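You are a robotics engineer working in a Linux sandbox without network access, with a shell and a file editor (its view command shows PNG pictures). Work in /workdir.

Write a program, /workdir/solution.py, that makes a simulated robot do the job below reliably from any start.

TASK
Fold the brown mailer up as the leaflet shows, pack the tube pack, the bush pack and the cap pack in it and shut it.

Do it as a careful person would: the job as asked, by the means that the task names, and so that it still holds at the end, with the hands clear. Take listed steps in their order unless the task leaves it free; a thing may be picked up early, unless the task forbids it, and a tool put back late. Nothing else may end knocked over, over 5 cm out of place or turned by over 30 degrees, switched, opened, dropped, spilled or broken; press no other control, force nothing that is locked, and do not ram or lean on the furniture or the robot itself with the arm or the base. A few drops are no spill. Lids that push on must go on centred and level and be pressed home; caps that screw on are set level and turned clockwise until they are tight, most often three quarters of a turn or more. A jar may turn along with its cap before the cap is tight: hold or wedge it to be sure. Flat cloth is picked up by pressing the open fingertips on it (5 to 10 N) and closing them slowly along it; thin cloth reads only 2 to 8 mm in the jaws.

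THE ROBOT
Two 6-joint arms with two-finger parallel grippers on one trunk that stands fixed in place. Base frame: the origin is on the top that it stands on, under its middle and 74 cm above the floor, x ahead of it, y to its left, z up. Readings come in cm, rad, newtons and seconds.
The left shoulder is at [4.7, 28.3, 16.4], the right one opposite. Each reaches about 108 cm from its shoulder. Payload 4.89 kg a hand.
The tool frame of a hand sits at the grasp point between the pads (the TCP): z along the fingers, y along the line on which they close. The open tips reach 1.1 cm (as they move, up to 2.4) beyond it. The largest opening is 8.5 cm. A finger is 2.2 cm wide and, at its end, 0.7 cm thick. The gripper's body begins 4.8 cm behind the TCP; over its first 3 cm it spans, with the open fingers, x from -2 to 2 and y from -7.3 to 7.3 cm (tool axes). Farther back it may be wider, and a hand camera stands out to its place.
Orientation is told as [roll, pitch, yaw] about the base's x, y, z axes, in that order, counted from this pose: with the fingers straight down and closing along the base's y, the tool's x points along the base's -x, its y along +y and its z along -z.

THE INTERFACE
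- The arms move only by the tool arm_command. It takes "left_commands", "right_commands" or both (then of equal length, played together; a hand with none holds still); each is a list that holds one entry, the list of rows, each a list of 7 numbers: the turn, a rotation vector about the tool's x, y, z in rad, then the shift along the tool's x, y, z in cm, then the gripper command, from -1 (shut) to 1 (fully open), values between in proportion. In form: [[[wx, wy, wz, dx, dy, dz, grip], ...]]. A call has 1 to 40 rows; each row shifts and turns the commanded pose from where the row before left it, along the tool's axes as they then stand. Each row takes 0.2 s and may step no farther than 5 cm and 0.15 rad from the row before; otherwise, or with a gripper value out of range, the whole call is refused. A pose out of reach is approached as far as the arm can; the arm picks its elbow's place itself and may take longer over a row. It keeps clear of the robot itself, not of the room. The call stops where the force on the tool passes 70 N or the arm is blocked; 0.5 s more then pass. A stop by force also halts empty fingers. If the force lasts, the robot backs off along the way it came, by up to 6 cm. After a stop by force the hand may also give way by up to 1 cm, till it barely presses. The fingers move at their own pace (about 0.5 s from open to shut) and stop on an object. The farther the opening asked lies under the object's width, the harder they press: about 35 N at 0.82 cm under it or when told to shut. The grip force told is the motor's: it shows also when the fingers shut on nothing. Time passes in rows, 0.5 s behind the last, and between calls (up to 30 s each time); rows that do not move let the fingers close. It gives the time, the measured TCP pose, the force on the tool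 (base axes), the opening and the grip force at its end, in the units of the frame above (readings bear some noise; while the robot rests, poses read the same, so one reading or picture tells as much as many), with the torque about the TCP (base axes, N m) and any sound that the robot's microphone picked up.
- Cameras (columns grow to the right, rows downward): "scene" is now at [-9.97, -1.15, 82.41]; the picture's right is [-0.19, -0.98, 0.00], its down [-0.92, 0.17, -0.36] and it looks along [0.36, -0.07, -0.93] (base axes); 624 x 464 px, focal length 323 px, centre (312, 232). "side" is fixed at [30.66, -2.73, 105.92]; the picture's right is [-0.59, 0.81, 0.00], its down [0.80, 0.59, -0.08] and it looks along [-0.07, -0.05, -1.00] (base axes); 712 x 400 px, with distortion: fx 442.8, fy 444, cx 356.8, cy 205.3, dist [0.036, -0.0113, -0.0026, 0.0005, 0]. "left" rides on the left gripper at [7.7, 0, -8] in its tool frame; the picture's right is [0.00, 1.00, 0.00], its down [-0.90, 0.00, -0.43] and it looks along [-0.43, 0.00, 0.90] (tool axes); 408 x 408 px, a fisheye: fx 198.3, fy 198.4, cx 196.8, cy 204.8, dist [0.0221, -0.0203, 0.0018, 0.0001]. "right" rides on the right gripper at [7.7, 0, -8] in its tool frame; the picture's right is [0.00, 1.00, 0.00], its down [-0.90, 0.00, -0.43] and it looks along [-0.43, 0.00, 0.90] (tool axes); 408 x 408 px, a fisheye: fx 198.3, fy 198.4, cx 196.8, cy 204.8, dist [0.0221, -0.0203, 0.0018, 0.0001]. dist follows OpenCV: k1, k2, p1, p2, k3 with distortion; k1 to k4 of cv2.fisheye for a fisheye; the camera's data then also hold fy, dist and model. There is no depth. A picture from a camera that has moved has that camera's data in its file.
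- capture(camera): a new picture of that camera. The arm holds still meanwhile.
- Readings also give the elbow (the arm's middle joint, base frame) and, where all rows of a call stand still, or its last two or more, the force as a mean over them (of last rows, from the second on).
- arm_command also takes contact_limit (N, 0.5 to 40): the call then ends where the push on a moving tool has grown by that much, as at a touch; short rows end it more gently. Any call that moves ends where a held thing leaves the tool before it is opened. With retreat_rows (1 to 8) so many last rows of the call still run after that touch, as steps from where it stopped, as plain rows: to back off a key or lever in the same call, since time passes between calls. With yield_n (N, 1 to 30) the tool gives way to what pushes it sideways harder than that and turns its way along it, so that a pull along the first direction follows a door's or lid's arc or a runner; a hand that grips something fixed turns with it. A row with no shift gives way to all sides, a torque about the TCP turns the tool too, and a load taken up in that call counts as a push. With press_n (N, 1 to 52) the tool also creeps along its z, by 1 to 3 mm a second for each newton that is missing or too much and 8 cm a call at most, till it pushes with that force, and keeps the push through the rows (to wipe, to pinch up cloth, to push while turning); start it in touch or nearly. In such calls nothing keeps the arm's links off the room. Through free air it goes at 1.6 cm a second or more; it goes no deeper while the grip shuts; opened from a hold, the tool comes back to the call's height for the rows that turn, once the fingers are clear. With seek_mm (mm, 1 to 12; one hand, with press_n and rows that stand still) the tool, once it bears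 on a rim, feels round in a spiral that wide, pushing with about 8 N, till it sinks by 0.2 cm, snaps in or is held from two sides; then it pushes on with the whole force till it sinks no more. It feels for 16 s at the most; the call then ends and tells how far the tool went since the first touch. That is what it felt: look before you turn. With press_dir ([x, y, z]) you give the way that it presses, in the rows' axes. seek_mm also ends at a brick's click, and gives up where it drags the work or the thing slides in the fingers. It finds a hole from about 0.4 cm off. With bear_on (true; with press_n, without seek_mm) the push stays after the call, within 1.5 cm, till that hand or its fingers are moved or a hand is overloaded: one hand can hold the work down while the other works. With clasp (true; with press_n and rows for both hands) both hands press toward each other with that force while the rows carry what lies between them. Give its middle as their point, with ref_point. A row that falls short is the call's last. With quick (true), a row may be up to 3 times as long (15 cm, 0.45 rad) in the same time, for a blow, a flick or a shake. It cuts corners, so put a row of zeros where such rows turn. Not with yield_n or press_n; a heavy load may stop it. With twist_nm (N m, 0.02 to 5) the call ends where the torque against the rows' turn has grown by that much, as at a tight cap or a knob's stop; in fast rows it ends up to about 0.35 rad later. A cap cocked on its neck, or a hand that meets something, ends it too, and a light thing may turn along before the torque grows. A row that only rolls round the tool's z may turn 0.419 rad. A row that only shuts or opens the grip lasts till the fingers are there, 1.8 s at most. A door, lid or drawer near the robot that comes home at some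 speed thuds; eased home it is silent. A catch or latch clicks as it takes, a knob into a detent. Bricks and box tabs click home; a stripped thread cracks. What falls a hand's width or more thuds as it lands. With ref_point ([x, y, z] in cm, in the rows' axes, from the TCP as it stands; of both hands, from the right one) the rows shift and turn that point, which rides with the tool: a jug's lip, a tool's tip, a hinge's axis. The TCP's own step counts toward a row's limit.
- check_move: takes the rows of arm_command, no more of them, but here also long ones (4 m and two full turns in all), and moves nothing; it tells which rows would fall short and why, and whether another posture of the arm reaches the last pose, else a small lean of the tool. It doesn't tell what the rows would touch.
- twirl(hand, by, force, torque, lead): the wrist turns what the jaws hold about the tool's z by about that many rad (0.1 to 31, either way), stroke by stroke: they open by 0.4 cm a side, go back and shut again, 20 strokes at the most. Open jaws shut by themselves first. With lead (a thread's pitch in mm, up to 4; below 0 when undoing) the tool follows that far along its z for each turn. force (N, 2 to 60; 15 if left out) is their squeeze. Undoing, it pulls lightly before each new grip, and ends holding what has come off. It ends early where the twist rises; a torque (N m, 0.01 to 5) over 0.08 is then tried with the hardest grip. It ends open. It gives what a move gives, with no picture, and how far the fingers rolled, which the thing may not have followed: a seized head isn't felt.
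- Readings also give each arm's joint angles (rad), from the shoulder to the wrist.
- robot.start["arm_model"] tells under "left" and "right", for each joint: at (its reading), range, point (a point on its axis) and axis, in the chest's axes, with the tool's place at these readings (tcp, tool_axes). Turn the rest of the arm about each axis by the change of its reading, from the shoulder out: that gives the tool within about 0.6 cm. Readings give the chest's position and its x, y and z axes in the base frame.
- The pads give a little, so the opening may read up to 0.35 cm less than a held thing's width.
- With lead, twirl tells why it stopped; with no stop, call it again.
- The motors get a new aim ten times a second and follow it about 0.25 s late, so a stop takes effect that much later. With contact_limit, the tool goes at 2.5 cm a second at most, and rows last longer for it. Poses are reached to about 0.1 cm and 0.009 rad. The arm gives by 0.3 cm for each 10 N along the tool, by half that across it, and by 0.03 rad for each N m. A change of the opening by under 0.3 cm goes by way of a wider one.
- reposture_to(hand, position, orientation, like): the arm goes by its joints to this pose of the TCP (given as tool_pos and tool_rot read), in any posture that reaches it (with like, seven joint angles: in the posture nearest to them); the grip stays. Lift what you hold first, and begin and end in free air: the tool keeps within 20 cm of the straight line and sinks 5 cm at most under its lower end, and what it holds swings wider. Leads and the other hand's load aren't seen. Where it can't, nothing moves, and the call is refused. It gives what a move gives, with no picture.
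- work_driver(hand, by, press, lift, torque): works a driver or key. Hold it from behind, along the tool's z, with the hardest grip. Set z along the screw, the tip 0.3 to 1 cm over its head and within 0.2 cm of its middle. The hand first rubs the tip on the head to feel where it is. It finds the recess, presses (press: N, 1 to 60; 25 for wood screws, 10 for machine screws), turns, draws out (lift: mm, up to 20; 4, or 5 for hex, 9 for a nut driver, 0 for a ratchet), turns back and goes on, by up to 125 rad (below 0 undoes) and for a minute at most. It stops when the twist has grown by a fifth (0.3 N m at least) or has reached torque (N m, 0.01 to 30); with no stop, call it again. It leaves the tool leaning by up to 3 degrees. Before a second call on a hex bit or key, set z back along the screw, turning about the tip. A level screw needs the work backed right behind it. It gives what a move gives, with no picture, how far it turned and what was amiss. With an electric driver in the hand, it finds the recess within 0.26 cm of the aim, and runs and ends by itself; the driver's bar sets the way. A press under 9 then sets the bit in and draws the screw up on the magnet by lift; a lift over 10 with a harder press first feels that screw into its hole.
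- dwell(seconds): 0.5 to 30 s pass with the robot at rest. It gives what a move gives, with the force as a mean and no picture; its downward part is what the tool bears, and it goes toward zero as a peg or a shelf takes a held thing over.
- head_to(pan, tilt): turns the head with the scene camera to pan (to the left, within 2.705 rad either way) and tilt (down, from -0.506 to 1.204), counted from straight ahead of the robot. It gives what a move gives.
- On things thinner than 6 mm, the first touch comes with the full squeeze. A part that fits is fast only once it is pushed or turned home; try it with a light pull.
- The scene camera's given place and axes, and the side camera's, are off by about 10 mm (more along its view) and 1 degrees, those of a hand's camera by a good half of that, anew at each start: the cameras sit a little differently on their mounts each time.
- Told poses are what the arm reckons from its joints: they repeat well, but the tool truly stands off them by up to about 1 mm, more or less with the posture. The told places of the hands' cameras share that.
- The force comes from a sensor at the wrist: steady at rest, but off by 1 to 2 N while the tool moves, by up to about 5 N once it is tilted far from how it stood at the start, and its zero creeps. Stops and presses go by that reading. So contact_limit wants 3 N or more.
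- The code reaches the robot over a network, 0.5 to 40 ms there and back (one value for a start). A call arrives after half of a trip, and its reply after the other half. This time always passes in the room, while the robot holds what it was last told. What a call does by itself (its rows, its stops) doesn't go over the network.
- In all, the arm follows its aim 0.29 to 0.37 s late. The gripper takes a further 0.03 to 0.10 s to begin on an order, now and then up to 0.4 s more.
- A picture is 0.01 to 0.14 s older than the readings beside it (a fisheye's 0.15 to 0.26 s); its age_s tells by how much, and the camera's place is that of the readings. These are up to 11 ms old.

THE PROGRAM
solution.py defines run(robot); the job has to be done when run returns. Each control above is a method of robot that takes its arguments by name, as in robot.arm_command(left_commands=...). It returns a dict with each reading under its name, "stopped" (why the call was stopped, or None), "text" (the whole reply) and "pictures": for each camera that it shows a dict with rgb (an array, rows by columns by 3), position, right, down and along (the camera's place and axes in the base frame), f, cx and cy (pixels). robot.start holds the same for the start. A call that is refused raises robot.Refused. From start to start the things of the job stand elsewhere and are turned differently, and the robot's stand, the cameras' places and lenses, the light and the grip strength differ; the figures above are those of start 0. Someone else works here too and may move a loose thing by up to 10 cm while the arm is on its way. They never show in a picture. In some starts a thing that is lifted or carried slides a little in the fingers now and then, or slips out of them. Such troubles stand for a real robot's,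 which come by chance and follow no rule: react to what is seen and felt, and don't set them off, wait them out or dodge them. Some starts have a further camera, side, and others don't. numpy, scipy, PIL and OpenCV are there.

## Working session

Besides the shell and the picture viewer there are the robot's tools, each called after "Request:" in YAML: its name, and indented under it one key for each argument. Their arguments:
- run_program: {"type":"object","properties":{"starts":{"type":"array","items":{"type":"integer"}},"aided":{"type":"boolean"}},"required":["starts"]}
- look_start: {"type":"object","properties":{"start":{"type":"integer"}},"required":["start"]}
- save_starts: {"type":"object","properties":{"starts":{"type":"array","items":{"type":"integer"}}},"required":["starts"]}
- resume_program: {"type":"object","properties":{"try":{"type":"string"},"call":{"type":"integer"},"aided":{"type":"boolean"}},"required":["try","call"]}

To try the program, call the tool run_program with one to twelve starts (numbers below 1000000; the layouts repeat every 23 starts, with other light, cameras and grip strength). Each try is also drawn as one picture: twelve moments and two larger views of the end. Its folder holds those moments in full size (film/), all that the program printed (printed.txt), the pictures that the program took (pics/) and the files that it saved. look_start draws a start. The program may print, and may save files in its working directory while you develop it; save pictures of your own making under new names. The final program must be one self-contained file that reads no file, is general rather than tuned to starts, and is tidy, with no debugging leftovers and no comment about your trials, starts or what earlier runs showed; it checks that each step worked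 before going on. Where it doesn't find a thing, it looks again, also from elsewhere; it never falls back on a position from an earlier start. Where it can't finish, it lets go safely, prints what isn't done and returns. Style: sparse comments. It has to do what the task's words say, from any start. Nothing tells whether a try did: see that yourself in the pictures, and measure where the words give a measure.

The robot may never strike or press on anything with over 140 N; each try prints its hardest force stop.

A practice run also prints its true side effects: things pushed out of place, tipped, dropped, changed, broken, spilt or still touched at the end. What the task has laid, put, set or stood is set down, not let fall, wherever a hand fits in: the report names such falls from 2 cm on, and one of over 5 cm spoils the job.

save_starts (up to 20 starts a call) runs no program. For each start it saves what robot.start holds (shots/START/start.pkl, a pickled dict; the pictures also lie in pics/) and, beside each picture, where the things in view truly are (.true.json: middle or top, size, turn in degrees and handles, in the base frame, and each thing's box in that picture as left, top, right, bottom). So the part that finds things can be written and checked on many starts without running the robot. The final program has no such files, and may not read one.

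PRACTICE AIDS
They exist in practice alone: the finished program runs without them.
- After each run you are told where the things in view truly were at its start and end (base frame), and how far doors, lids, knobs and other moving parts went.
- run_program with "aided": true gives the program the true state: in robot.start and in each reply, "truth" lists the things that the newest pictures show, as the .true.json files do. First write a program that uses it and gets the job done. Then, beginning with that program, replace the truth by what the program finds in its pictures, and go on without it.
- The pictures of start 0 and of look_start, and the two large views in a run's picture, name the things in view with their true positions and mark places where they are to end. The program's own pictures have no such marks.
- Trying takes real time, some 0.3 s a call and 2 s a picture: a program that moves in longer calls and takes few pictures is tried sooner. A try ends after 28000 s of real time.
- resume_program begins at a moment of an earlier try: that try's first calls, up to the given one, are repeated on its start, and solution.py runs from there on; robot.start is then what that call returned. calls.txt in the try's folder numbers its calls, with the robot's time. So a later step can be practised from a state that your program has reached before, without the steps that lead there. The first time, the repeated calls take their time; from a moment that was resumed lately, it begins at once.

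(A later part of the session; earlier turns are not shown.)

```bash
cd /workdir; sed -n 1,420p src/job.py
```

```text
# ---------------------------------------------------------------- the job

WORK = 29.5
PARKS = np.array([(38, 30, 30), (58, 30, 40), (50, 54, 36), (34, 78, 36), (8, 86, 36)], float)
GATES = np.array([(33, 24), (38, 38), (20, 21)], float)
SLOTS = {'tube': (0, -0.3), 'bush': (4.3, -1.1), 'cap': (-4.3, -1.1)}


def hand(m):
    """Side m = 1 of the mailer belongs to the left hand, m = -1 to the right."""
    return 'left' if m > 0 else 'right'


def placed(state):
    return state['x'], state['y'], state['yaw']


Grip = namedtuple('Grip', 'cost cam tilt along width fits_box')


def grips(name):
    """Ways to hold a pack: the side that the camera is over, the wrist's tilt away from it, the place along the pack."""
    length, width, _ = PACKS[name]
    kinds = [(0, 0, width), (180, 0, width)]
    kinds += [(cam, along, width) for cam in (0, 180) for along in (-4, 4)] if length > 7.5 else [(90, 0, length), (270, 0, length)]
    return sorted(Grip(0.01 * abs(tilt) + 0.2 * (i > 1), cam, tilt, along, held, abs(tilt) < 20 and held == width)
                  for tilt in (0, 15, -15, 30, -30, 45) for i, (cam, along, held) in enumerate(kinds))


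def outline(name, pack):
    shape = box(*PACKS[name])
    return shape.place(pack, shape.rim, shape.owner)


def park_pose(h, i=0):
    return PARKS[i] * (1, SIDE[h], 1), DOWN, 1


def way_out(h, pose, around):
    """From a pose to the nearest park, straight up or else by a gate: the room left, that park and the way."""
    options, (x, y, z) = [], pose[0]
    for gate in ((x, y), *GATES * (1, np.sign(y))):
        i = int(np.linalg.norm(PARKS[:, :2] * (1, SIDE[h]) - gate, axis=1).argmin())
        way = [pose, (A(*gate, z), *pose[1:]), (A(*gate, max(z, 30)), *pose[1:]), park_pose(h, i)]
        options.append((min(path_margin(h, way, around, -3), 1.5), i, way))
        if options[-1][0] >= min(1.5, margin(h, pose, around) - 0.1):
            break
    return max(options, key=lambda o: o[0])


class Folder:
    """The folding moves. Poses are given in the mailer's frame, mirrored for m = -1."""

    def __init__(self, robot):
        self.robot, self.bot = robot, Bot(robot)
        self.eyes = Eyes(robot, self.bot)
        self.state, self.holds, self.clicks, self.retry = {}, {}, {1: 0, -1: 0}, 0

    def at(self, u, v, z, cam, az=0, lean=0, pitch=0, gap=0, m=1, where=None):
        """Fingertips at a point, the hand's camera towards cam, its wrist leaning towards az and pitched to the front."""
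        if m < 0:
            u, cam, az = -u, 180 - cam, 180 - az
        x, y, yaw = where or placed(self.state)
        M, (c, s) = rot(UP, yaw), cs(az)
        R = M @ rot((-s, c, 0), lean) @ rot(X, pitch) @ rot(UP, cam + 180) @ DOWN
        return by_tips(A(x, y, 0) + M @ A(u, v, z), R, gap)

    def angle(self, crease):
        return self.state.get(crease, 0)

    def look(self, *unsure):
        self.views = self.eyes.views()
        match, state = track_mailer(self.views, self.state, unsure)
        if match < 0.55:
            raise Stuck('the mailer is not seen as expected')
        self.state = state

    def approach(self, plan, z):
        """Take the hands to the poses that plan() gives, again if the mailer is no longer where it was."""
        for _ in range(3):
            before = A(*placed(self.state))
            self.bot.move({h: self.bot.over(h, pose, z) for h, pose in plan().items()})
            self.look()
            moved = np.abs((A(*placed(self.state)) - before) * (1, 1, 0.3)).max()
            if moved < 1:
                return
            if moved > 2.5:
                break
        raise Stuck('the mailer has moved')

    def park(self, left=0, right=0):
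        """Hands go from park to park in the order of the list."""
        ways = {}
        for h, i in (('left', left), ('right', right)):
            _, j, way = way_out(h, self.bot.cmd[h], capsules(other(h), self.bot.cmd[other(h)]))
            ways[h] = way[1:] + [park_pose(h, k) for k in range(i, j, 1 if j > i else -1)][::-1]
        self.bot.move(ways)

    def free(self, *hands):
        for h in hands:
            if h in self.holds:
                self.holds.pop(h)()

    def withdraw(self, h, back=8):
        p, R, _ = self.bot.pose(h)
        grip = jaws(self.bot.opening(h) + 2.2)
        self.bot.go(h, [(p, R, grip)] * 2 + [(p - back * R[:, 2], R, grip)], step=3)

    def off_centre(self):
        x, y, yaw = placed(self.state)
        return not -1.2 < x - WORK < 2.8 or abs(y) > 2 or abs(wrap(yaw - 90)) > 7

    # ---- lifting a flat panel by its edge

    def edge(self, hinge, out, r, m=1):
        """Poses of a finger's flat side on a panel's edge, by the panel's angle and the push in cm."""
        def pose(a, push, z=0.0):
            c, s = cs(a)
            u, v = A(*hinge) + A(*cs(out)) * (r * c + 1.1 - push + 0.2 * s)
            return self.at(u, v, z + (r - 0.008 * a) * s, out, m=m)
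        return pose

    def lift(self, h, edge, stiff=True):
        bot, force = self.bot, 14 + 3 * self.retry
        bot.go(h, [edge(0, 2.2, 1)])
        bot.go(h, [edge(0, 2.2, 0.05)] * 2, step=0.3)
        z = self.ground = bot.pose(h)[0][2] - tip_len(-1) - 0.34
        push, outward = force / 30, unit(edge(0, 0)[0] - edge(0, 1)[0])
        bot.go(h, [edge(0, 2.2, 0.7), edge(0, -0.8, 0.7)])
        bot.go(h, [edge(0, -0.8, z), edge(0, push, z), edge(0, push, z)], step=0.3)
        for _ in range(4 if stiff else 0):
            felt = bot.force(h) @ outward
            if felt > 0.8 * force:
                break
            push += (force - felt) / 30 if felt > 3 else 0.45
            bot.go(h, [edge(0, push, z)] * 2, step=0.3)
        bot.go(h, [edge(a, push + 0.002 * a, z) for a in (*np.arange(1.5, 16, 2), *range(18, 89, 5))])

    def raise_flat(self, choices):
        """Pin the blank with one hand and lift a panel with the other. A choice is (crease, edge, pin point, pin camera)."""
        bot, plan = self.bot, {}

        def option(w, choice, lean):
            crease, edge, point, cam = choice
            pin = lambda z: self.at(*point, z, cam, *lean)
            room = min(margin(w, edge(*x), capsules(other(w), pin(0))) for x in ((0, -1), (88, 0)))
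            return min(room, margin(other(w), pin(0)), 4), w, crease, edge, pin

        def hover():
            leans = [(0, 0)] + [(az, 12) for az in (20, 160, 90, 270)]
            _, *plan['best'] = max((option(*o) for o in product(SIDE, choices, leans)), key=lambda o: o[0])
            w, _, edge, pin = plan['best']
            return {other(w): pin(2), w: edge(0, 2.2, 2)}

        self.approach(hover, 14)
        w, crease, edge, pin = plan['best']
        bot.go(other(w), [pin(1), pin(-1), pin(-1)], step=0.3)
        self.lift(w, edge)
        bot.move({w: [edge(88, -3), edge(88, -7.5), edge(88, -7.5, 6)], other(w): [pin(-1), pin(-1), pin(12)]}, step=3)
        self.state[crease] = 42

    # ---- moving the mailer by a raised panel

    def handle(self, hinge, out, cam):
        """Poses of the jaws round an upright panel, by the distance beyond its crease and the TCP's height."""
        def pose(d=0, z=3.6, gap=0, where=None):
            return self.at(*(A(*hinge) + d * A(*cs(out))), z - tip_len(jaws(gap)), cam, gap=gap, where=where)
        return pose

    def grab(self, h, G, idle=0):
        bot = self.bot
        self.approach(lambda: {h: G(2.4, 9.5, 8.5), other(h): park_pose(other(h), idle)}, max(13, self.height() + 4))
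        bot.go(h, [G(2.4, 3.2, 8.5)], step=3)
        bot.go(h, [G(2.1, 3.2, 5.5), G(1.1, 3.3, 3), G(0, 3.5), G(0, 3.5), G()], step=0.6)
        self.check_pinch(h)

    def check_pinch(self, h):
        if self.bot.opening(h) < 0.12:
            raise Stuck('the jaws hold no card')

    def drag(self, h, G, *places):
        self.bot.go(h, [G(where=where) for where in places], step=1.5, turn=0.06)
        self.state.update(zip(('x', 'y', 'yaw'), places[-1]))
        self.check_pinch(h)

    def drop_handle(self, h, G):
        self.bot.go(h, [G(1.6, 3.4, 5.5), G(2.4, 3.2, 8.5), G(2.4, 3.2, 8.5), G(2.4, 10, 8.5)], step=2)

    def height(self):
        return MAILER.place(self.state, MAILER.rim, MAILER.owner)[:, 2].max()

    def front_handle(self, m):
        return self.handle((5 * m, -5.9), 270, 90 - 90 * m)

    def front_side(self):
        """The side whose hand takes the front wall most easily."""
        return max((1, -1), key=lambda m: margin(hand(m), self.front_handle(m)(2.4, 3.2, 8.5)))

    def square_way(self, x):
        now = placed(self.state)
        return (max(now[0], min(x, 32)), *now[1:]), (x, 0, 90)

    def centre(self):
        if not self.off_centre():
            return
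        if self.clicks[1]:
            return self.square_up(WORK)
        m = self.front_side()
        G = self.front_handle(m)
        self.free(*SIDE)
        self.grab(hand(m), G)
        self.drag(hand(m), G, *self.square_way(WORK + (1.3 if self.angle('front') < 70 else 0)))
        self.drop_handle(hand(m), G)
        self.look()

    # ---- turning a blank that lies with its lid away from the robot

    def turn_way(self, m):
        """Places of the blank while side flap m goes round by the front."""
        yaw = self.state['yaw']
        sweep = (90 - yaw) % 360 - (360 if m < 0 else 0)
        return [(17 + 8.7 * cs(a)[1], aside - 8.7 * cs(a)[0], a) for a, aside in np.linspace((yaw, 4 * m), (yaw + sweep, 0), 18)]

    def raise_handle(self):
        def reach(m):
            return max(min(margin(h, self.at(u, 0, 0, 0, m=m)) for u in (17.5, 25)) for h in SIDE)

        m = max((1, -1), key=reach)
        self.raise_flat([(('inner', m), self.edge((16.83, v), 0, 6.87, m), (m * u, v), cam)
                         for v, u, cam in product((0, -1.3, 1.3), (8, 4, 0, -4), (0, 90, 180, 270))])

    def turn_round(self):
        m = max((1, -1), key=lambda m: self.angle(('inner', m)))
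        way, options = self.turn_way(m), []
        for h, cam in product(SIDE, (90, 270)):
            G = self.handle((17.51 * m, 0), 90 - 90 * m, cam)
            poses = [G(2.4, 3.2, 8.5)] + [G(where=where) for where in way]
            options.append((path_margin(h, poses, capsules(other(h), park_pose(other(h), 1))), h, G))
        _, h, G = max(options, key=lambda o: o[0])
        self.grab(h, G, 1)
        self.drag(h, G, *self.turn_way(m))
        self.drop_handle(h, G)
        self.look()
        press = lambda u, z: self.at(u, 0, z, 90, m=m)
        self.bot.go(h, [press(19.5, 9), press(19.5, 4), press(22, 1.5), press(22.5, 0.2), press(22.5, 0.2)], step=1)
        self.bot.wait(6)
        self.bot.go(h, [press(22.5, 10)])
        self.state['inner', m] = 10

    # ---- front and back walls

    def raise_front(self):
        self.raise_flat([('front', self.edge((u, -5.9), 270, 6.5), (u, v), cam)
                         for u, v, cam in product((-6, -3.5, 3.5, 6), (2, 4.3), (0, 180))])

    def raise_back(self):
        """Crease the back wall by pinning it down and swinging the base over it."""
        m = self.front_side()
        bot, w, h, G = self.bot, hand(m), hand(-m), self.front_handle(m)
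        self.grab(w, G)
        self.drag(w, G, *self.square_way(36.5))
        pin = lambda z, v=11.3: self.at(5, v, z, 90, 80, 32, m=-m)
        bot.go(h, bot.over(h, pin(1.2), 14 + self.angle('back') / 3))
        bot.go(h, [pin(-0.1)] * 2, step=0.3)

        def swing(a):
            lean, (c, s) = np.interp(a, [70, 140], [0, 30]), cs(a)
            return self.at(5, 5.9 - 11.8 * c + 1.15 * cs(lean)[1], 0.15 + 11.8 * s + 1.15 * cs(lean)[0], 0, 90, lean, m=m)

        bot.go(w, [swing(a) for a in range(0, 121, 5)])
        bot.go(h, [pin(2, 13), self.at(13, 19, 5, 90, 80, 25, m=-m), self.at(15, 19, 18, 90, m=-m),
                   self.at(26, 4, 24, 90, m=-m)], step=3)
        bot.go(w, [swing(a) for a in range(125, 141, 5)])
        bot.wait(5)
        bot.go(w, [swing(a) for a in range(140, -1, -5)])
        self.state['back'] = 66
        self.drag(w, G, (WORK + 1.3, 0, 90))
        self.drop_handle(w, G)
        self.state.update(x=WORK, front=46)

    def pin_flap(self, m):
        """Pin the flat side flap m with two fingertips; the other hand waits over the other side."""
        h, pin = hand(m), lambda z, gap=6.8: self.at(16.3, 0, z, 270, gap=gap, m=m)
        self.free(other(h))
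        self.centre()
        if h not in self.holds:
            self.approach(lambda: {h: pin(2), other(h): self.at(17, -4, 12, 0, m=-m)}, 16)
            self.bot.go(h, [pin(1), pin(-0.9), pin(-0.9)], step=0.3)
            self.holds[h] = lambda: self.bot.go(h, [pin(0.3), pin(0.8, 7.4), pin(12, 7.4)], step=3)
            self.look()

    def set_front(self):
        """Fold the front wall well past upright, so that it springs back to upright."""
        bot, w = self.bot, 'right'
        self.pin_flap(1)

        def push(a):
            c, s = cs(a)
            if a < 90:
                return self.at(-3, -6.6 - 6.4 * c - 0.15 * s, max(0.5, 6.5 * s - 1.8), 180)
            return self.at(-3, -6.4 - 5 * c - 0.15 * s, 0.15 + 5 * s - 0.15 * c, 180)

        bot.go(w, bot.over(w, push(15), 11))
        bot.go(w, [push(a) for a in (*range(40, 151, 10), 154, 154)])
        bot.wait(5)
        bot.go(w, [push(a) for a in (*range(144, 59, -12), 60)] + [shifted(push(60), 6 * UP), self.at(-17, -4, 12, 180)])
        self.state.update({'front': 85, ('front ear', 1): -10, ('front ear', -1): -10})

    # ---- ears and side walls

    def back_ear(self, m):
        bot, w = self.bot, hand(m)
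        self.pin_flap(-m)

        def push(a):
            (c, s), gap = cs(a), np.interp(a, [0, 90, 130], [8.5, 4.5, 2.5])
            v = 6.05 - 4.2 * s + np.interp(a, [60, 110], [0, 0.4]) - gap / 2
            return self.at(11.3 + 4.2 * c + 0.15 * s, v, np.interp(a, [30, 90], [1.4, 2.3]), 0,
                           np.interp(a, [80, 130], [0, -50]), 12, gap=gap, m=m)

        behind = lambda u, v, z: self.at(u, v - 4.25, z, 0, 0, 12, gap=8.5, m=m)
        bot.go(w, bot.over(w, behind(17.5, 7, 9), 12) + [behind(16.5, 9.3, 4), behind(15.3, 9.3, 1.5)], step=4)
        bot.go(w, [push(a) for a in (*range(0, 91, 15), 100, 115, 130, 130)], step=1.5)
        bot.wait(3)
        away = [self.at(16, v, z, 0, gap=4, m=m) for v, z in ((-0.5, 3), (-1.5, 10))]
        bot.go(w, [push(a) for a in range(115, 59, -18)] + away, step=2)
        self.state.update({'back': 61, ('back ear', m): 73})

    def front_ear(self, m):
        bot, w = self.bot, hand(m)
        self.pin_flap(-m)

        def twist(a, gap=0.5, z=2.8, dv=0):
            c, s = cs(a)
            return self.at(10 + 4.2 * c, -5.9 + 4.2 * s + dv, z, a, gap=gap, m=m)

        first = int(max(0, self.angle(('front ear', m))))
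        bot.go(w, bot.over(w, twist(first, 5, 8.5, -1), 9) + [twist(first, 5, dv=-1), twist(first, 2.5, dv=-0.5)], step=4)
        bot.go(w, [twist(first)] + [twist(a) for a in (*range(first, 150, 8), 152)])
        bot.wait(4)
        bot.go(w, [twist(a) for a in range(144, 87, -8)] + [twist(88, 2), twist(88, 2), twist(88, 2, 9),
                                                           self.at(19, -2, 12, 0, m=m)])
        self.state['front ear', m] = 86

    def steady(self, m):
        """Hold the mailer by its other side while side m is creased."""
        if m > 0:
            self.pin_flap(-1)
        else:
            self.square_up(WORK)

    def crease_inner(self, m):
        self.steady(m)
        bot, w, edge = self.bot, hand(m), self.edge((16.83, -1.5), 0, 6.87, m)
        bot.go(w, bot.over(w, edge(0, 2.2, 6), 11))
        self.lift(w, edge, self.angle(('inner', m)) < 5)

        def push(a):
            c, s = cs(a)
            return self.at(18.2 + 4.8 * c + 0.15 * s, -1.7, 0.15 + 4.8 * s - 0.15 * c, 0, m=m)

        bot.go(w, [self.at(19.5, -1.6, 6, 0, m=m)] + [push(a) for a in (*range(90, 146, 11), 150, 150)], step=2)
        bot.go(w, [self.at(u, -1.7, z, 0, m=m) for u, z in ((16, 5), (19, 5), (23.2, 4.5))], step=2)
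        self.state['inner', m] = 73

    def crease_outer(self, m):
        self.steady(m)
        bot, w, edge, z = self.bot, hand(m), self.edge((10.33, -1), 0, 7.33, m), self.ground
        push = 0.35 + 0.2 * self.retry
        bot.go(w, bot.over(w, self.at(23.2, -1, 4.5, 0, m=m), 0) + [self.at(23.2, -1, 1, 0, m=m), edge(0, -1, z + 0.5)], step=2)
        bot.go(w, [edge(0, -0.8, z), edge(0, push, z), edge(0, push, z)], step=0.3)
        bot.go(w, [edge(a, push + 0.002 * a, z) for a in (*np.arange(1.5, 16, 2), *range(18, 89, 5))])
        bot.go(w, [edge(88, -2), edge(88, -7), edge(88, -7, 5)], step=3)
        self.state['outer', m] = 42

    def hold_lid(self):
        """The right hand draws the lid forward and holds it, and with it the back wall, upright."""
        def pose(v, z, gap=8.5, pitch=0):
            return self.at(-4.5, v - gap / 2, z, 180, pitch=pitch, gap=gap)

        def leave():
            way = [pose(6.2, 20.5, 0, 4), pose(8.3, 20.5, 4), pose(8.3, 20.5, 4), pose(8.3, 27, 4), self.at(-22, -1, 26, 180)]
            self.bot.go('right', way, step=3)

        self.free('right')
        self.centre()
        self.approach(lambda: {'right': pose(21.5, 24)}, 28)
        way = [(21.5, 17.5), (17, 17.5), (13, 19.5), (6.5, 20.5), (6.5, 20.5, 6), (6.5, 20.5, 3.5), (6.5, 20.5, 1.5),
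               (6.35, 20.5, 0), (6.35, 20.5, 0), (6.2, 20.25, 0, 4), (6.2, 20.25, 0, 4)]
        self.bot.go('right', [pose(*x) for x in way], step=2)
        self.check_pinch('right')
        self.state['back'] = 86
        self.look()
        return leave

    def roll(self, m):
        """Roll the inner wall over the ears, keep it loosely between the pads and seat its tabs with the palm."""
        bot, w = self.bot, hand(m)
        leave_lid = self.hold_lid() if m > 0 else self.steady(m)

        def P(u, z, lean=0, gap=0.9, finger=1, v=2.5):
            (c, s), half = cs(lean), finger * max(gap, 1) / 2
            return self.at(u - half * c, v, z + half * s + 0.9, 90, 0, lean, 33, gap, m)

        lead = lambda *x: P(*x, finger=-1)
        bot.go(w, bot.over(w, lead(17.5, 13, 15, 7.5), 14) + [lead(17.5, 9.3, 20, 7.5)])
        bot.go(w, [lead(12.5, 9.3, 33, 7.5), lead(11.3, 8.3, 35, 7.5)] + [lead(10.5, 7.5, 35, gap) for gap in (7.5, 6.3, 5.1, 4.1)]
               + [P(12.1, 5.1, 35, 4.1), P(10.6, 5.1, 30, 4.6), P(10.55, 4.9, 15, 4.2), P(10.55, 4.5, 0, 3.7)], step=1, turn=0.1)
        bot.heard = ''
        bot.go(w, [P(10.5, z, 0, gap) for z, gap in ((3.8, 2.9), (3.3, 2.2), (2.5, 1.6), (1.7, 1.6), (1.7, 0.9), (1.7, 0.9))], step=0.4)
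        for u, gap, v in ((10.5, 0.9, 2.5), (10.5, 0.6, 3.3), (10.65, 1.2, 1.8), (10.4, 0.9, 2.5)):
            press = lambda z, gap=gap: P(u, z, 0, gap, v=v)
            bot.go(w, [press(1.7)] * 2 + [press(0.3)] * 2 + [press(0)] * 2 + [press(-0.3)] * 2, step=0.2)
            depth = -0.3 - np.clip((46 - bot.force(w)[2]) / 30, 0, 1.2)
            bot.go(w, [press(depth)] * 3, step=0.1)
            bot.go(w, [press(1.7)], step=1)
            if bot.heard.count('click') > 1:
                break
```

```bash
cd /workdir; sed -n 420,840p src/job.py
```

```text
                break
        bot.go(w, [P(10.5, 1.7, 0, 2.5)] * 3)
        self.clicks[m] = bot.heard.count('click')
        if not self.clicks[m]:
            self.state.update({('outer', m): 48, ('top', m): 33, ('inner', m): 75})
            raise Stuck('the tabs did not click')
        self.state.update({(name, m): 90 for name in ('outer', 'top', 'inner', 'front ear', 'back ear')})
        if m > 0:
            self.hold_wall()
            leave_lid()
        else:
            bot.go(w, [self.wall_pose(m, 3, back) for back in (0, 0, 8)], step=3)

    def wall_pose(self, m, gap, back=0):
        return self.at(10, -0.35 * back, 3 + back, 90, pitch=20, gap=gap, m=m)

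    def hold_wall(self):
        self.bot.go('left', [self.wall_pose(1, gap) for gap in (3, 1.5, 0, 0)], step=2)
        self.check_pinch('left')
        self.holds['left'] = lambda: self.bot.go('left', [self.wall_pose(1, 3, back) for back in (0, 0, 8)], step=3)

    def square_up(self, x):
        """Hold the finished side wall with the left hand, with the mailer square in front of the robot."""
        if 'left' not in self.holds:
            self.approach(lambda: {'left': self.wall_pose(1, 4, 8)}, 16)
            self.bot.go('left', [self.wall_pose(1, 4)], step=2)
            self.hold_wall()
        if np.abs((A(*placed(self.state)) - (x, 0, 90)) * (1, 1, 0.3)).max() > 0.6:
            self.state.update(x=x, y=0, yaw=90)
            self.bot.go('left', [self.wall_pose(1, 0)], step=1, turn=0.06)
            self.look()

    # ---- lid

    def fold_tuck(self):
        bot, w = self.bot, 'right'
        self.square_up(WORK + 0.7)

        def twist(a, gap=0.5, r=2.4):
            c, s = cs(a - 6)
            return self.at(-4, 7.6 - r * s, 18 + r * c, 180, pitch=a - 6, gap=gap)

        first = int(max(0, self.angle('tuck')))
        bot.go(w, bot.over(w, twist(first + 6, 8.5, 8), 27) + [twist(first + 6, 8.5)])
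        bot.go(w, [twist(first + 6, 4), twist(first, 1.5), twist(first)] + [twist(a) for a in (*range(first, 110, 8), 112)])
        bot.wait(2)
        bot.go(w, [twist(a) for a in range(104, 63, -8)] + [twist(62, 2.5), twist(62, 2.5), twist(62, 2.5, 9),
                                                           self.at(-18, -8, 24, 180, pitch=30, gap=2.5)])
        self.state['tuck'] = 62

    def wing_pose(self, m, fold, lid, gap=0.5, back=0, dv=0):
        x, y, yaw = placed(self.state)
        M, L, (c, s) = rot(UP, yaw), rot(X, lid), cs(48)
        W = L @ rot(UP, -m * fold)
        along, top = -W @ A(m * c, 0, s), W @ A(-m * s, 0, c)
        p = A(0, 5.9 + dv, 6.65) + L @ A(m * 9.2, 0, 7) + W @ A(m * 2.6, 0, 0) - along * back
        return by_tips(A(x, y, 0) + M @ p, M @ np.column_stack([top, np.cross(along, top), along]), gap)

    def fold_wings(self):
        """Both hands turn the wings in and draw the lid forward by them until they are inside the side walls."""
        bot = self.bot

        def both(way):
            bot.move({hand(m): [self.wing_pose(m, *x) for x in way] for m in (1, -1)}, step=3)

        self.centre()
        self.free(*SIDE)
        self.approach(lambda: {hand(m): self.wing_pose(m, 0, 0, 6, 6, 0.7) for m in (1, -1)}, 22)
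        both([(0, 0, 6, 0, 0.7), (0, 0, 3, 0, 0.5), (0, 0, 1.5), (0, 0), (0, 0)] + [(a, 0) for a in (*range(8, 97, 8), 100)])
        both([(97, 0, 0)] * 3)
        both([(97, a, 0) for a in range(5, 26, 5)] + [(95, a, 0) for a in range(30, 51, 5)] + [(92, 52, 0)])
        bot.wait(2)
        both([(92, 52, 2)] * 3 + [(92, 50, 2, 7)])
        bot.move({hand(m): [self.at(20, -16, 20, 90, pitch=50, m=m)] for m in (1, -1)})
        self.state.update({'lid': 32, ('wing', 1): 83, ('wing', -1): 83})

    def shut(self):
        """Two fingertips, one on the lid and one on the tuck, steer the tuck inside the front wall."""
        bot, w, h = self.bot, 'right', 'left'

        def straddle(lid, tuck, wider=0, back=0):
            way = lambda a: A(-cs(a)[1], cs(a)[0])
            pitch = lid + tuck / 2 - 90
            v, z = A(6.3, 6.65) + 11.47 * way(lid) + (back - 4 * cs(tuck / 2)[1]) * way(pitch)
            return self.at(-2, v, z, 180, pitch=pitch, gap=8 * cs(tuck / 2)[0] + 0.3 + wider)

        def press(lid, gap=7.5):
            c, s = cs(lid)
            return self.at(-2, 6.3 - 7.5 * s + 0.15 * c - gap / 2, 6.8 + 7.5 * c + 0.15 * s, 180, gap=gap)

        stop = lambda v, z: self.at(7, v, z, 0, 80, 22)
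        self.approach(lambda: {w: straddle(27, 66, 1.5, 5), h: stop(10, 6)}, 24)
        bot.move({w: [straddle(27, 66, 1.5)], h: [stop(7.3, 3)]}, step=2)
        bot.go(w, [straddle(*x) for x in ((30, 75), (36, 88), (45, 105), (55, 110), (61, 110), (67, 108))], step=1, turn=0.08)
        bot.go(w, [press(68, 6), press(70)], step=1, turn=0.08)
        bot.go(w, [press(a) for a in (80, 88, 92, 92)], step=0.4)
        bot.wait(8)
        bot.go(w, [press(a) for a in (88, 80, 60)], step=0.4)
        bot.move({w: [press(40), self.at(-20, -3, 16, 180, gap=8.5)], h: [stop(10, 14), self.at(20, -3, 16, 0, gap=8.5)]})
        self.state.update({'lid': 94, 'tuck': 85, ('wing', 1): 89, ('wing', -1): 89})


class Job(Folder):
    """Finds the things, moves the packs and takes the steps in their order."""

    def __init__(self, robot):
        super().__init__(robot)
        self.packs, self.failed, self.carrying, self.todo = {}, [], None, 'find the mailer'

    def survey(self):
        """Look at the flat blank from two sides; its outline also tells how the cameras sit."""
        bot, mounts = self.bot, self.eyes.mounts
        self.robot.head_to(pan=0, tilt=1.2)
        for _ in range(3):
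            bot.move({h: bot.over(h, (A(30, 17 * m, 30), DOWN, -1), 40) for h, m in SIDE.items()})
            first = self.eyes.views()
            bot.move({h: [self.at(22, -33, 20, 0, 300, 15, m=m, where=(0, 0, 90))] for h, m in SIDE.items()})
            self.views = first + self.eyes.views()
            match, self.state = track_mailer(self.views, {}, mounts=mounts)
            shift = A(*placed(track_mailer(self.views[3:4], self.state)[1])) - placed(track_mailer(first[:1], self.state)[1])
            if match > 0.75 and np.abs(shift[:2]).max() < 0.6:
                self.packs = {name: find_pack(name, self.views) for name in PACKS}
                return
            for mount in mounts.values():
                mount[:] = 0
        raise Stuck('the flat blank is not seen')

    def seek(self, name):
        """Look for a pack all over the table, from one place after another."""
        self.free(*SIDE)
        self.park()
        for x, y, i in ((38, 30, 0), (30, 14, 0), (42, 50, 1), (34, 78, 2)):
            self.bot.move({h: [(A(x, y * m, 34), DOWN, -1)] for h, m in SIDE.items()})
            self.packs[name] = find_pack(name, self.eyes.views())
            if self.packs[name]:
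                break
        self.park()
        if not self.packs[name]:
            raise Stuck('the %s pack is not seen' % name)

    # ---- packs

    def local(self, name):
        """A pack's outline in the mailer's frame."""
        P = outline(name, self.packs[name]) - (self.state['x'], self.state['y'], 0)
        return (P @ rot(UP, self.state['yaw']))[:, :2]

    def inside(self, name):
        return bool(self.clicks[-1] and self.packs[name] and (np.abs(self.local(name).mean(0)) < (9.5, 5.9)).all())

    def packed(self, name):
        return self.inside(name) and np.abs(self.local(name)[:, 0]).max() < 9.1 and self.local(name)[:, 1].min() > -5

    def obstacles(self, name, state=None):
        P = MAILER.place(state or self.state, MAILER.fill[:, :3], MAILER.fill[:, 3].astype(int))
        found = [(p, p, 0.9) for p in P[P[:, 2] > 2]]
        for neighbour, pack in self.packs.items():
            if pack and neighbour != name and not self.inside(neighbour):
                length, width, _ = PACKS[neighbour]
                middle, half = A(pack['x'], pack['y'], -0.5), A(*cs(pack['yaw']), 0) * (length - width) / 2
                found.append((middle - half, middle + half, width / 2))
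        return found

    def grasp(self, pack, grip, gap, back=0):
        z = pack['z'] + 0.35 + 1.1 * abs(cs(grip.tilt)[1])
        p, R, _ = self.at(grip.along, 0, z, grip.cam, grip.cam + 180, grip.tilt, gap=grip.width, where=placed(pack))
        return p - back * R[:, 2], R, jaws(gap)

    def plan_carry(self, name, goals):
        """The way to take a pack to one of the goals that leaves most room, or None."""
        pack, around, best = self.packs[name], self.obstacles(name), (-0.5, None)
        for grip, idle, h in product(grips(name), range(len(PARKS)), SIDE):
            cost = grip.cost + 0.1 * idle + self.failed.count((name, h, grip))
            if best[0] >= 1.5 - cost or pack['z'] and not grip.fits_box:
                continue
            near = around + capsules(other(h), park_pose(other(h), idle))
            hover, grasp = self.grasp(pack, grip, 8.5, 12 if pack['z'] else 8), self.grasp(pack, grip, grip.width + 2.6)
            room = min(1.5, margin(h, hover, near), 1.5 if pack['z'] else margin(h, grasp, near))
            if best[0] >= room - cost:
                continue
            entry, start, way_in = way_out(h, hover, near)
            for (i, goal), turn, route in product(enumerate(goals), (0, 180, -180), range(len(GATES) + 2)):
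                extra = cost + 0.02 * i + 0.7 * (goal['z'] < goals[0]['z']) + 0.1 * (route > 0) + 0.9 * (route > len(GATES))
                if best[0] >= min(room, entry) - extra or goal['z'] and not grip.fits_box:
                    continue
                goal = {**goal, 'yaw': pack['yaw'] + wrap(goal['yaw'] - pack['yaw'], 180) + turn}
                if goal['z'] or margin(h, shifted(self.grasp(goal, grip, 6), 10 * UP), near) - extra > best[0]:
                    way = self.carry_way(pack, goal, grip, route)
                    score = min(room, entry, path_margin(h, way, near, best[0] + extra)) - extra
                    if score > best[0]:
                        best = score, (h, grip, goal, route, {h: start, other(h): idle}, way_in[::-1], score)
        return best[1]

    def carry_way(self, pack, goal, grip, route):
        """Low over the table (route 0), by one of the gates, or high; it ends above the goal."""
        x, y, _ = placed(self.state)
        side, high = np.sign(pack['y'] - y), route > len(GATES)
        lift = 28 if high else 9.5 if pack['z'] else 2.6
        stops = [(*placed(pack), lift)]
        if 0 < route and not high:
            stops.append((*GATES[route - 1] * (1, side), pack['yaw'], lift))
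        if not goal['z']:
            stops.append((*placed(goal), lift))
        else:
            if lift < 9:
                stops += [(x + 3, y + 23 * side, goal['yaw'], z) for z in (lift, 9.3)]
            stops += [(goal['x'] + 2, goal['y'], goal['yaw'], z) for z in (max(lift, 9.3), 9.3)]
        places = stops[:1]
        for a, b in zip(stops, stops[1:]):
            places += list(np.linspace(a, b, int(abs(b[2] - a[2]) / 15) + 2)[1:])
        return [self.grasp(dict(zip(('x', 'y', 'yaw', 'z'), place)), grip, grip.width - 1.2) for place in places]

    def find_again(self, name, h):
        """Look at a pack from above. False if it is no longer where it was."""
        before = self.packs[name]
        self.look()
        pack = find_pack(name, self.own_view(h), before, 4)
        if pack and np.hypot(pack['x'] - before['x'], pack['y'] - before['y']) < 2:
            pack['yaw'] = before['yaw'] + wrap(pack['yaw'] - before['yaw'], 180)
            self.packs[name] = pack
            return abs(pack['yaw'] - before['yaw']) < 20
        self.packs[name] = find_pack(name, self.views, before, 13)
        return False

    def carry(self, name, goals):
        bot, plan = self.bot, self.plan_carry(name, goals)
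        if not plan:
            raise Stuck('the %s pack is out of reach' % name)
        h, grip, goal, route, parks, way_in, _ = plan
        self.free(*SIDE)
        self.park(**parks)
        self.failed.append((name, h, grip))
        bot.go(h, way_in)
        if not self.find_again(name, h):
            self.failed.pop()
            raise Stuck('the %s pack has moved' % name)
        pack, width = self.packs[name], grip.width
        gap = width + (1.2 if pack['z'] else 2.6)
        bot.go(h, [self.grasp(pack, grip, gap, back) for back in (8, 8, 2.5)], step=3)
        bot.go(h, [self.grasp(pack, grip, gap)], step=0.5, contact_limit=10)
        bot.go(h, [(*bot.cmd[h][:2], jaws(width + more)) for more in (0.5, -0.3, -1.2, -1.2, -1.2)])
        self.packs[name], self.carrying = None, h
        way = self.carry_way(pack, goal, grip, route)
        for part in (way[:1], way[1:-3], way[-3:]):
            if part:
                bot.go(h, part, step=2.5, turn=0.1)
            if bot.opening(h) < width - 0.8:
                self.carrying = None
                raise Stuck('the %s pack is not in the jaws' % name)
        self.set_down(h, self.grasp(goal, grip, width - 1.2), width)
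        self.packs[name] = goal
        self.failed.pop()
        if goal['z']:
            self.inspect(h)
        else:
            self.find_again(name, h)
            self.park()

    def set_down(self, h, pose, width):
        bot = self.bot
        bot.go(h, [shifted(pose, UP * min(7, bot.cmd[h][0][2] - pose[0][2]))], step=1.5)
        bot.go(h, [shifted(pose, -0.25 * UP)], step=0.5, contact_limit=7)
        p, R, _ = bot.cmd[h]
        self.carrying = None
        bot.go(h, [(p + 0.1 * UP, R, jaws(width + 0.6))] * 3 + [(p + 3 * UP, R, jaws(width + 0.6))], step=1)
        bot.go(h, [shifted(bot.cmd[h], 7 * UP)], step=2.5)

    def own_view(self, h):
        return [v for v in self.views if v.name == h]

    def swept(self):
        """Points of the table over which the blank and the hands are still to pass."""
        if self.clicks[-1]:
            return grid(WORK, 0, 12, 17, 1)
        places = [placed(self.state)]
        if abs(wrap(places[0][2] - 90)) > 60:
            places += self.turn_way(1) + self.turn_way(-1)[::-1] + [(25.7, 0, 90)]
        places += [(max(places[-1][0], 32), *places[-1][1:]), (36.5, 0, 90), (WORK - 4, 0, 90)]
        points = [grid(WORK + 1, 0, 5, 27.5, 1)]
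        for a, b in zip(np.array(places), np.array(places[1:])):
            for f in np.linspace(0, 1, 7):
                where = a + f * A(*(b - a)[:2], wrap(b[2] - a[2]))
                points.append(MAILER.place(dict(zip(('x', 'y', 'yaw'), where)), MAILER.rim[::2], MAILER.owner[::2]))
        return np.vstack(points)

    def spots(self, name):
        """Free places beside the work at which a hand reaches a pack easily."""
        others = [outline(n, p) for n, p in self.packs.items() if n != name and p]
        taken, side = cKDTree(np.vstack([self.swept()] + others)[:, :2]), np.sign(self.packs[name]['y'])
        spots = [dict(x=x, y=y * m, z=0, yaw=90) for x, m in product((31.8, 25), (side, -side))
                 for y in np.arange(24, 50 - PACKS[name][0] / 2, 1.5)]
        return [s for s in spots if taken.query(outline(name, s)[:, :2])[0].min() > 2.8][::2]

    def clear_away(self, name):
        if not self.packs[name]:
            self.seek(name)
        if not self.out_of_way(name):
            self.carry(name, self.spots(name))

    def out_of_way(self, name):
        if not self.packs[name]:
            return False
        now, least = (cKDTree(P[:, :2]).query(outline(name, self.packs[name])[:, :2])[0].min()
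                      for P in (MAILER.place(self.state, MAILER.rim, MAILER.owner), self.swept()))
        return least > np.clip(now - 0.2, 0.6, 1.2)

    def slot(self, name):
        u, v = SLOTS[name]
        x, y, _ = self.at(u, v, 0, 0)[0]
        return dict(x=x, y=y, z=0.3, yaw=self.state['yaw'])

    def inspect(self, h):
        """Look into the mailer from above and find the packs that should be in it."""
        inside = [name for name in PACKS if self.inside(name)]
        self.bot.go(h, self.bot.over(h, self.at(-4, -3, 13, 0, gap=8.5, m=SIDE[h]), 14))
        self.look()
        for name in inside:
            self.packs[name] = find_pack(name, self.own_view(h), {**self.state, 'z': 0.3}, 8)

    def pack(self, name):
        self.centre()
        if not self.packs[name]:
            self.seek(name)
        self.carry(name, [self.slot(name)] + ([] if self.inside(name) else self.spots(name)))

    def push_back(self, name):
        """Slide a pack along the floor to the back wall."""
        bot = self.bot
        h = min(SIDE, key=lambda h: abs(bot.cmd[h][0][1]))
        edge = self.local(name)
        tips = lambda v, z: self.at(edge[:, 0].mean(), v, z, 270, gap=4)
        first = max(edge[:, 1].min() - 1.7, -4.4)
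        bot.go(h, bot.over(h, tips(first, 9), 14) + [tips(first, 4)], step=3)
        bot.go(h, [tips(first, 0.8)], step=0.5, contact_limit=7)
        last = 4.75 - PACKS[name][1]
        bot.go(h, [tips(last, 0.8), tips(last - 1, 0.8)], step=0.5)
        bot.go(h, [tips(-1, 11)], step=3)
        self.inspect(h)

    # ---- the sequence

    def back_off(self):
        """Let go of everything and take the hands clear."""
        bot = self.bot
        if self.carrying:
            p, R, grip = bot.cmd[self.carrying]
            self.set_down(self.carrying, (A(p[0], p[1], 2.5), R, grip), bot.opening(self.carrying))
        for h in sorted(SIDE, key=lambda h: h in self.holds):
            if h in self.holds:
                self.free(h)
            elif bot.cmd[h][0][2] < 28:
                self.withdraw(h)
        self.park()

    def step(self, words, action, done, *unsure):
        self.todo, why = words, 'it did not hold'
        for self.retry in range(5):
            if done():
                return
            try:
                action()
                self.look(*unsure)
            except Stuck as trouble:
                why = trouble
                self.back_off()
                self.look(*unsure)
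        if not done():
            raise Stuck(why)

    def fold(self, words, action, crease, least, *args):
        self.step(words, lambda: action(*args), lambda: self.angle(crease) > least, crease)

    def run(self):
        self.survey()
        for name in PACKS:
            self.step('move the %s pack aside' % name, lambda: self.clear_away(name), lambda: self.out_of_way(name))
        faces_away = lambda: abs(wrap(self.state['yaw'] - 90)) < 60
        flaps = ('inner', 1), ('inner', -1)
        self.step('lift a flap', self.raise_handle, lambda: faces_away() or max(map(self.angle, flaps)) > 20, *flaps)
        self.step('turn the blank round', self.turn_round, faces_away)
        self.fold('raise the front wall', self.raise_front, 'front', 20)
        self.fold('raise the back wall', self.raise_back, 'back', 40)
        self.fold('set the front wall upright', self.set_front, 'front', 70)
        for m in (-1, 1):
            self.fold('turn in a back ear', self.back_ear, ('back ear', m), 35, m)
            self.fold('turn in a front ear', self.front_ear, ('front ear', m), 45, m)
        for m in (1, -1):
            self.fold('crease an inner wall', self.crease_inner, ('inner', m), 40, m)
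            self.fold('raise a side wall', self.crease_outer, ('outer', m), 20, m)
            self.step('roll a side wall over the ears', lambda: self.roll(m), lambda: self.clicks[m])
        for name in PACKS:
            self.step('pack the %s pack' % name, lambda: self.pack(name), lambda: self.packed(name))
            if name == 'tube':
                self.step('push the tube pack to the back', lambda: self.push_back(name),
                          lambda: not self.packs[name] or self.local(name)[:, 1].mean() > 3.4)
        self.park()
        self.fold('fold the tuck flap', self.fold_tuck, 'tuck', 40)
        self.step('fold the lid wings in', self.fold_wings, lambda: min(self.angle(('wing', m)) for m in (1, -1)) > 50,
                  'lid', ('wing', 1), ('wing', -1))
        self.step('shut the lid', self.shut, lambda: self.angle('lid') + self.angle('back') > 168, 'lid')
        self.park()


def run(robot):
    job = Job(robot)
    try:
        job.run()
    except (Stuck, robot.Refused) as trouble:
        print('Not done: %s (%s), nor the steps after it.' % (job.todo, trouble))
        try:
            job.back_off()
        except (Stuck, robot.Refused):
            print('The hands could not be taken fully clear.')
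```

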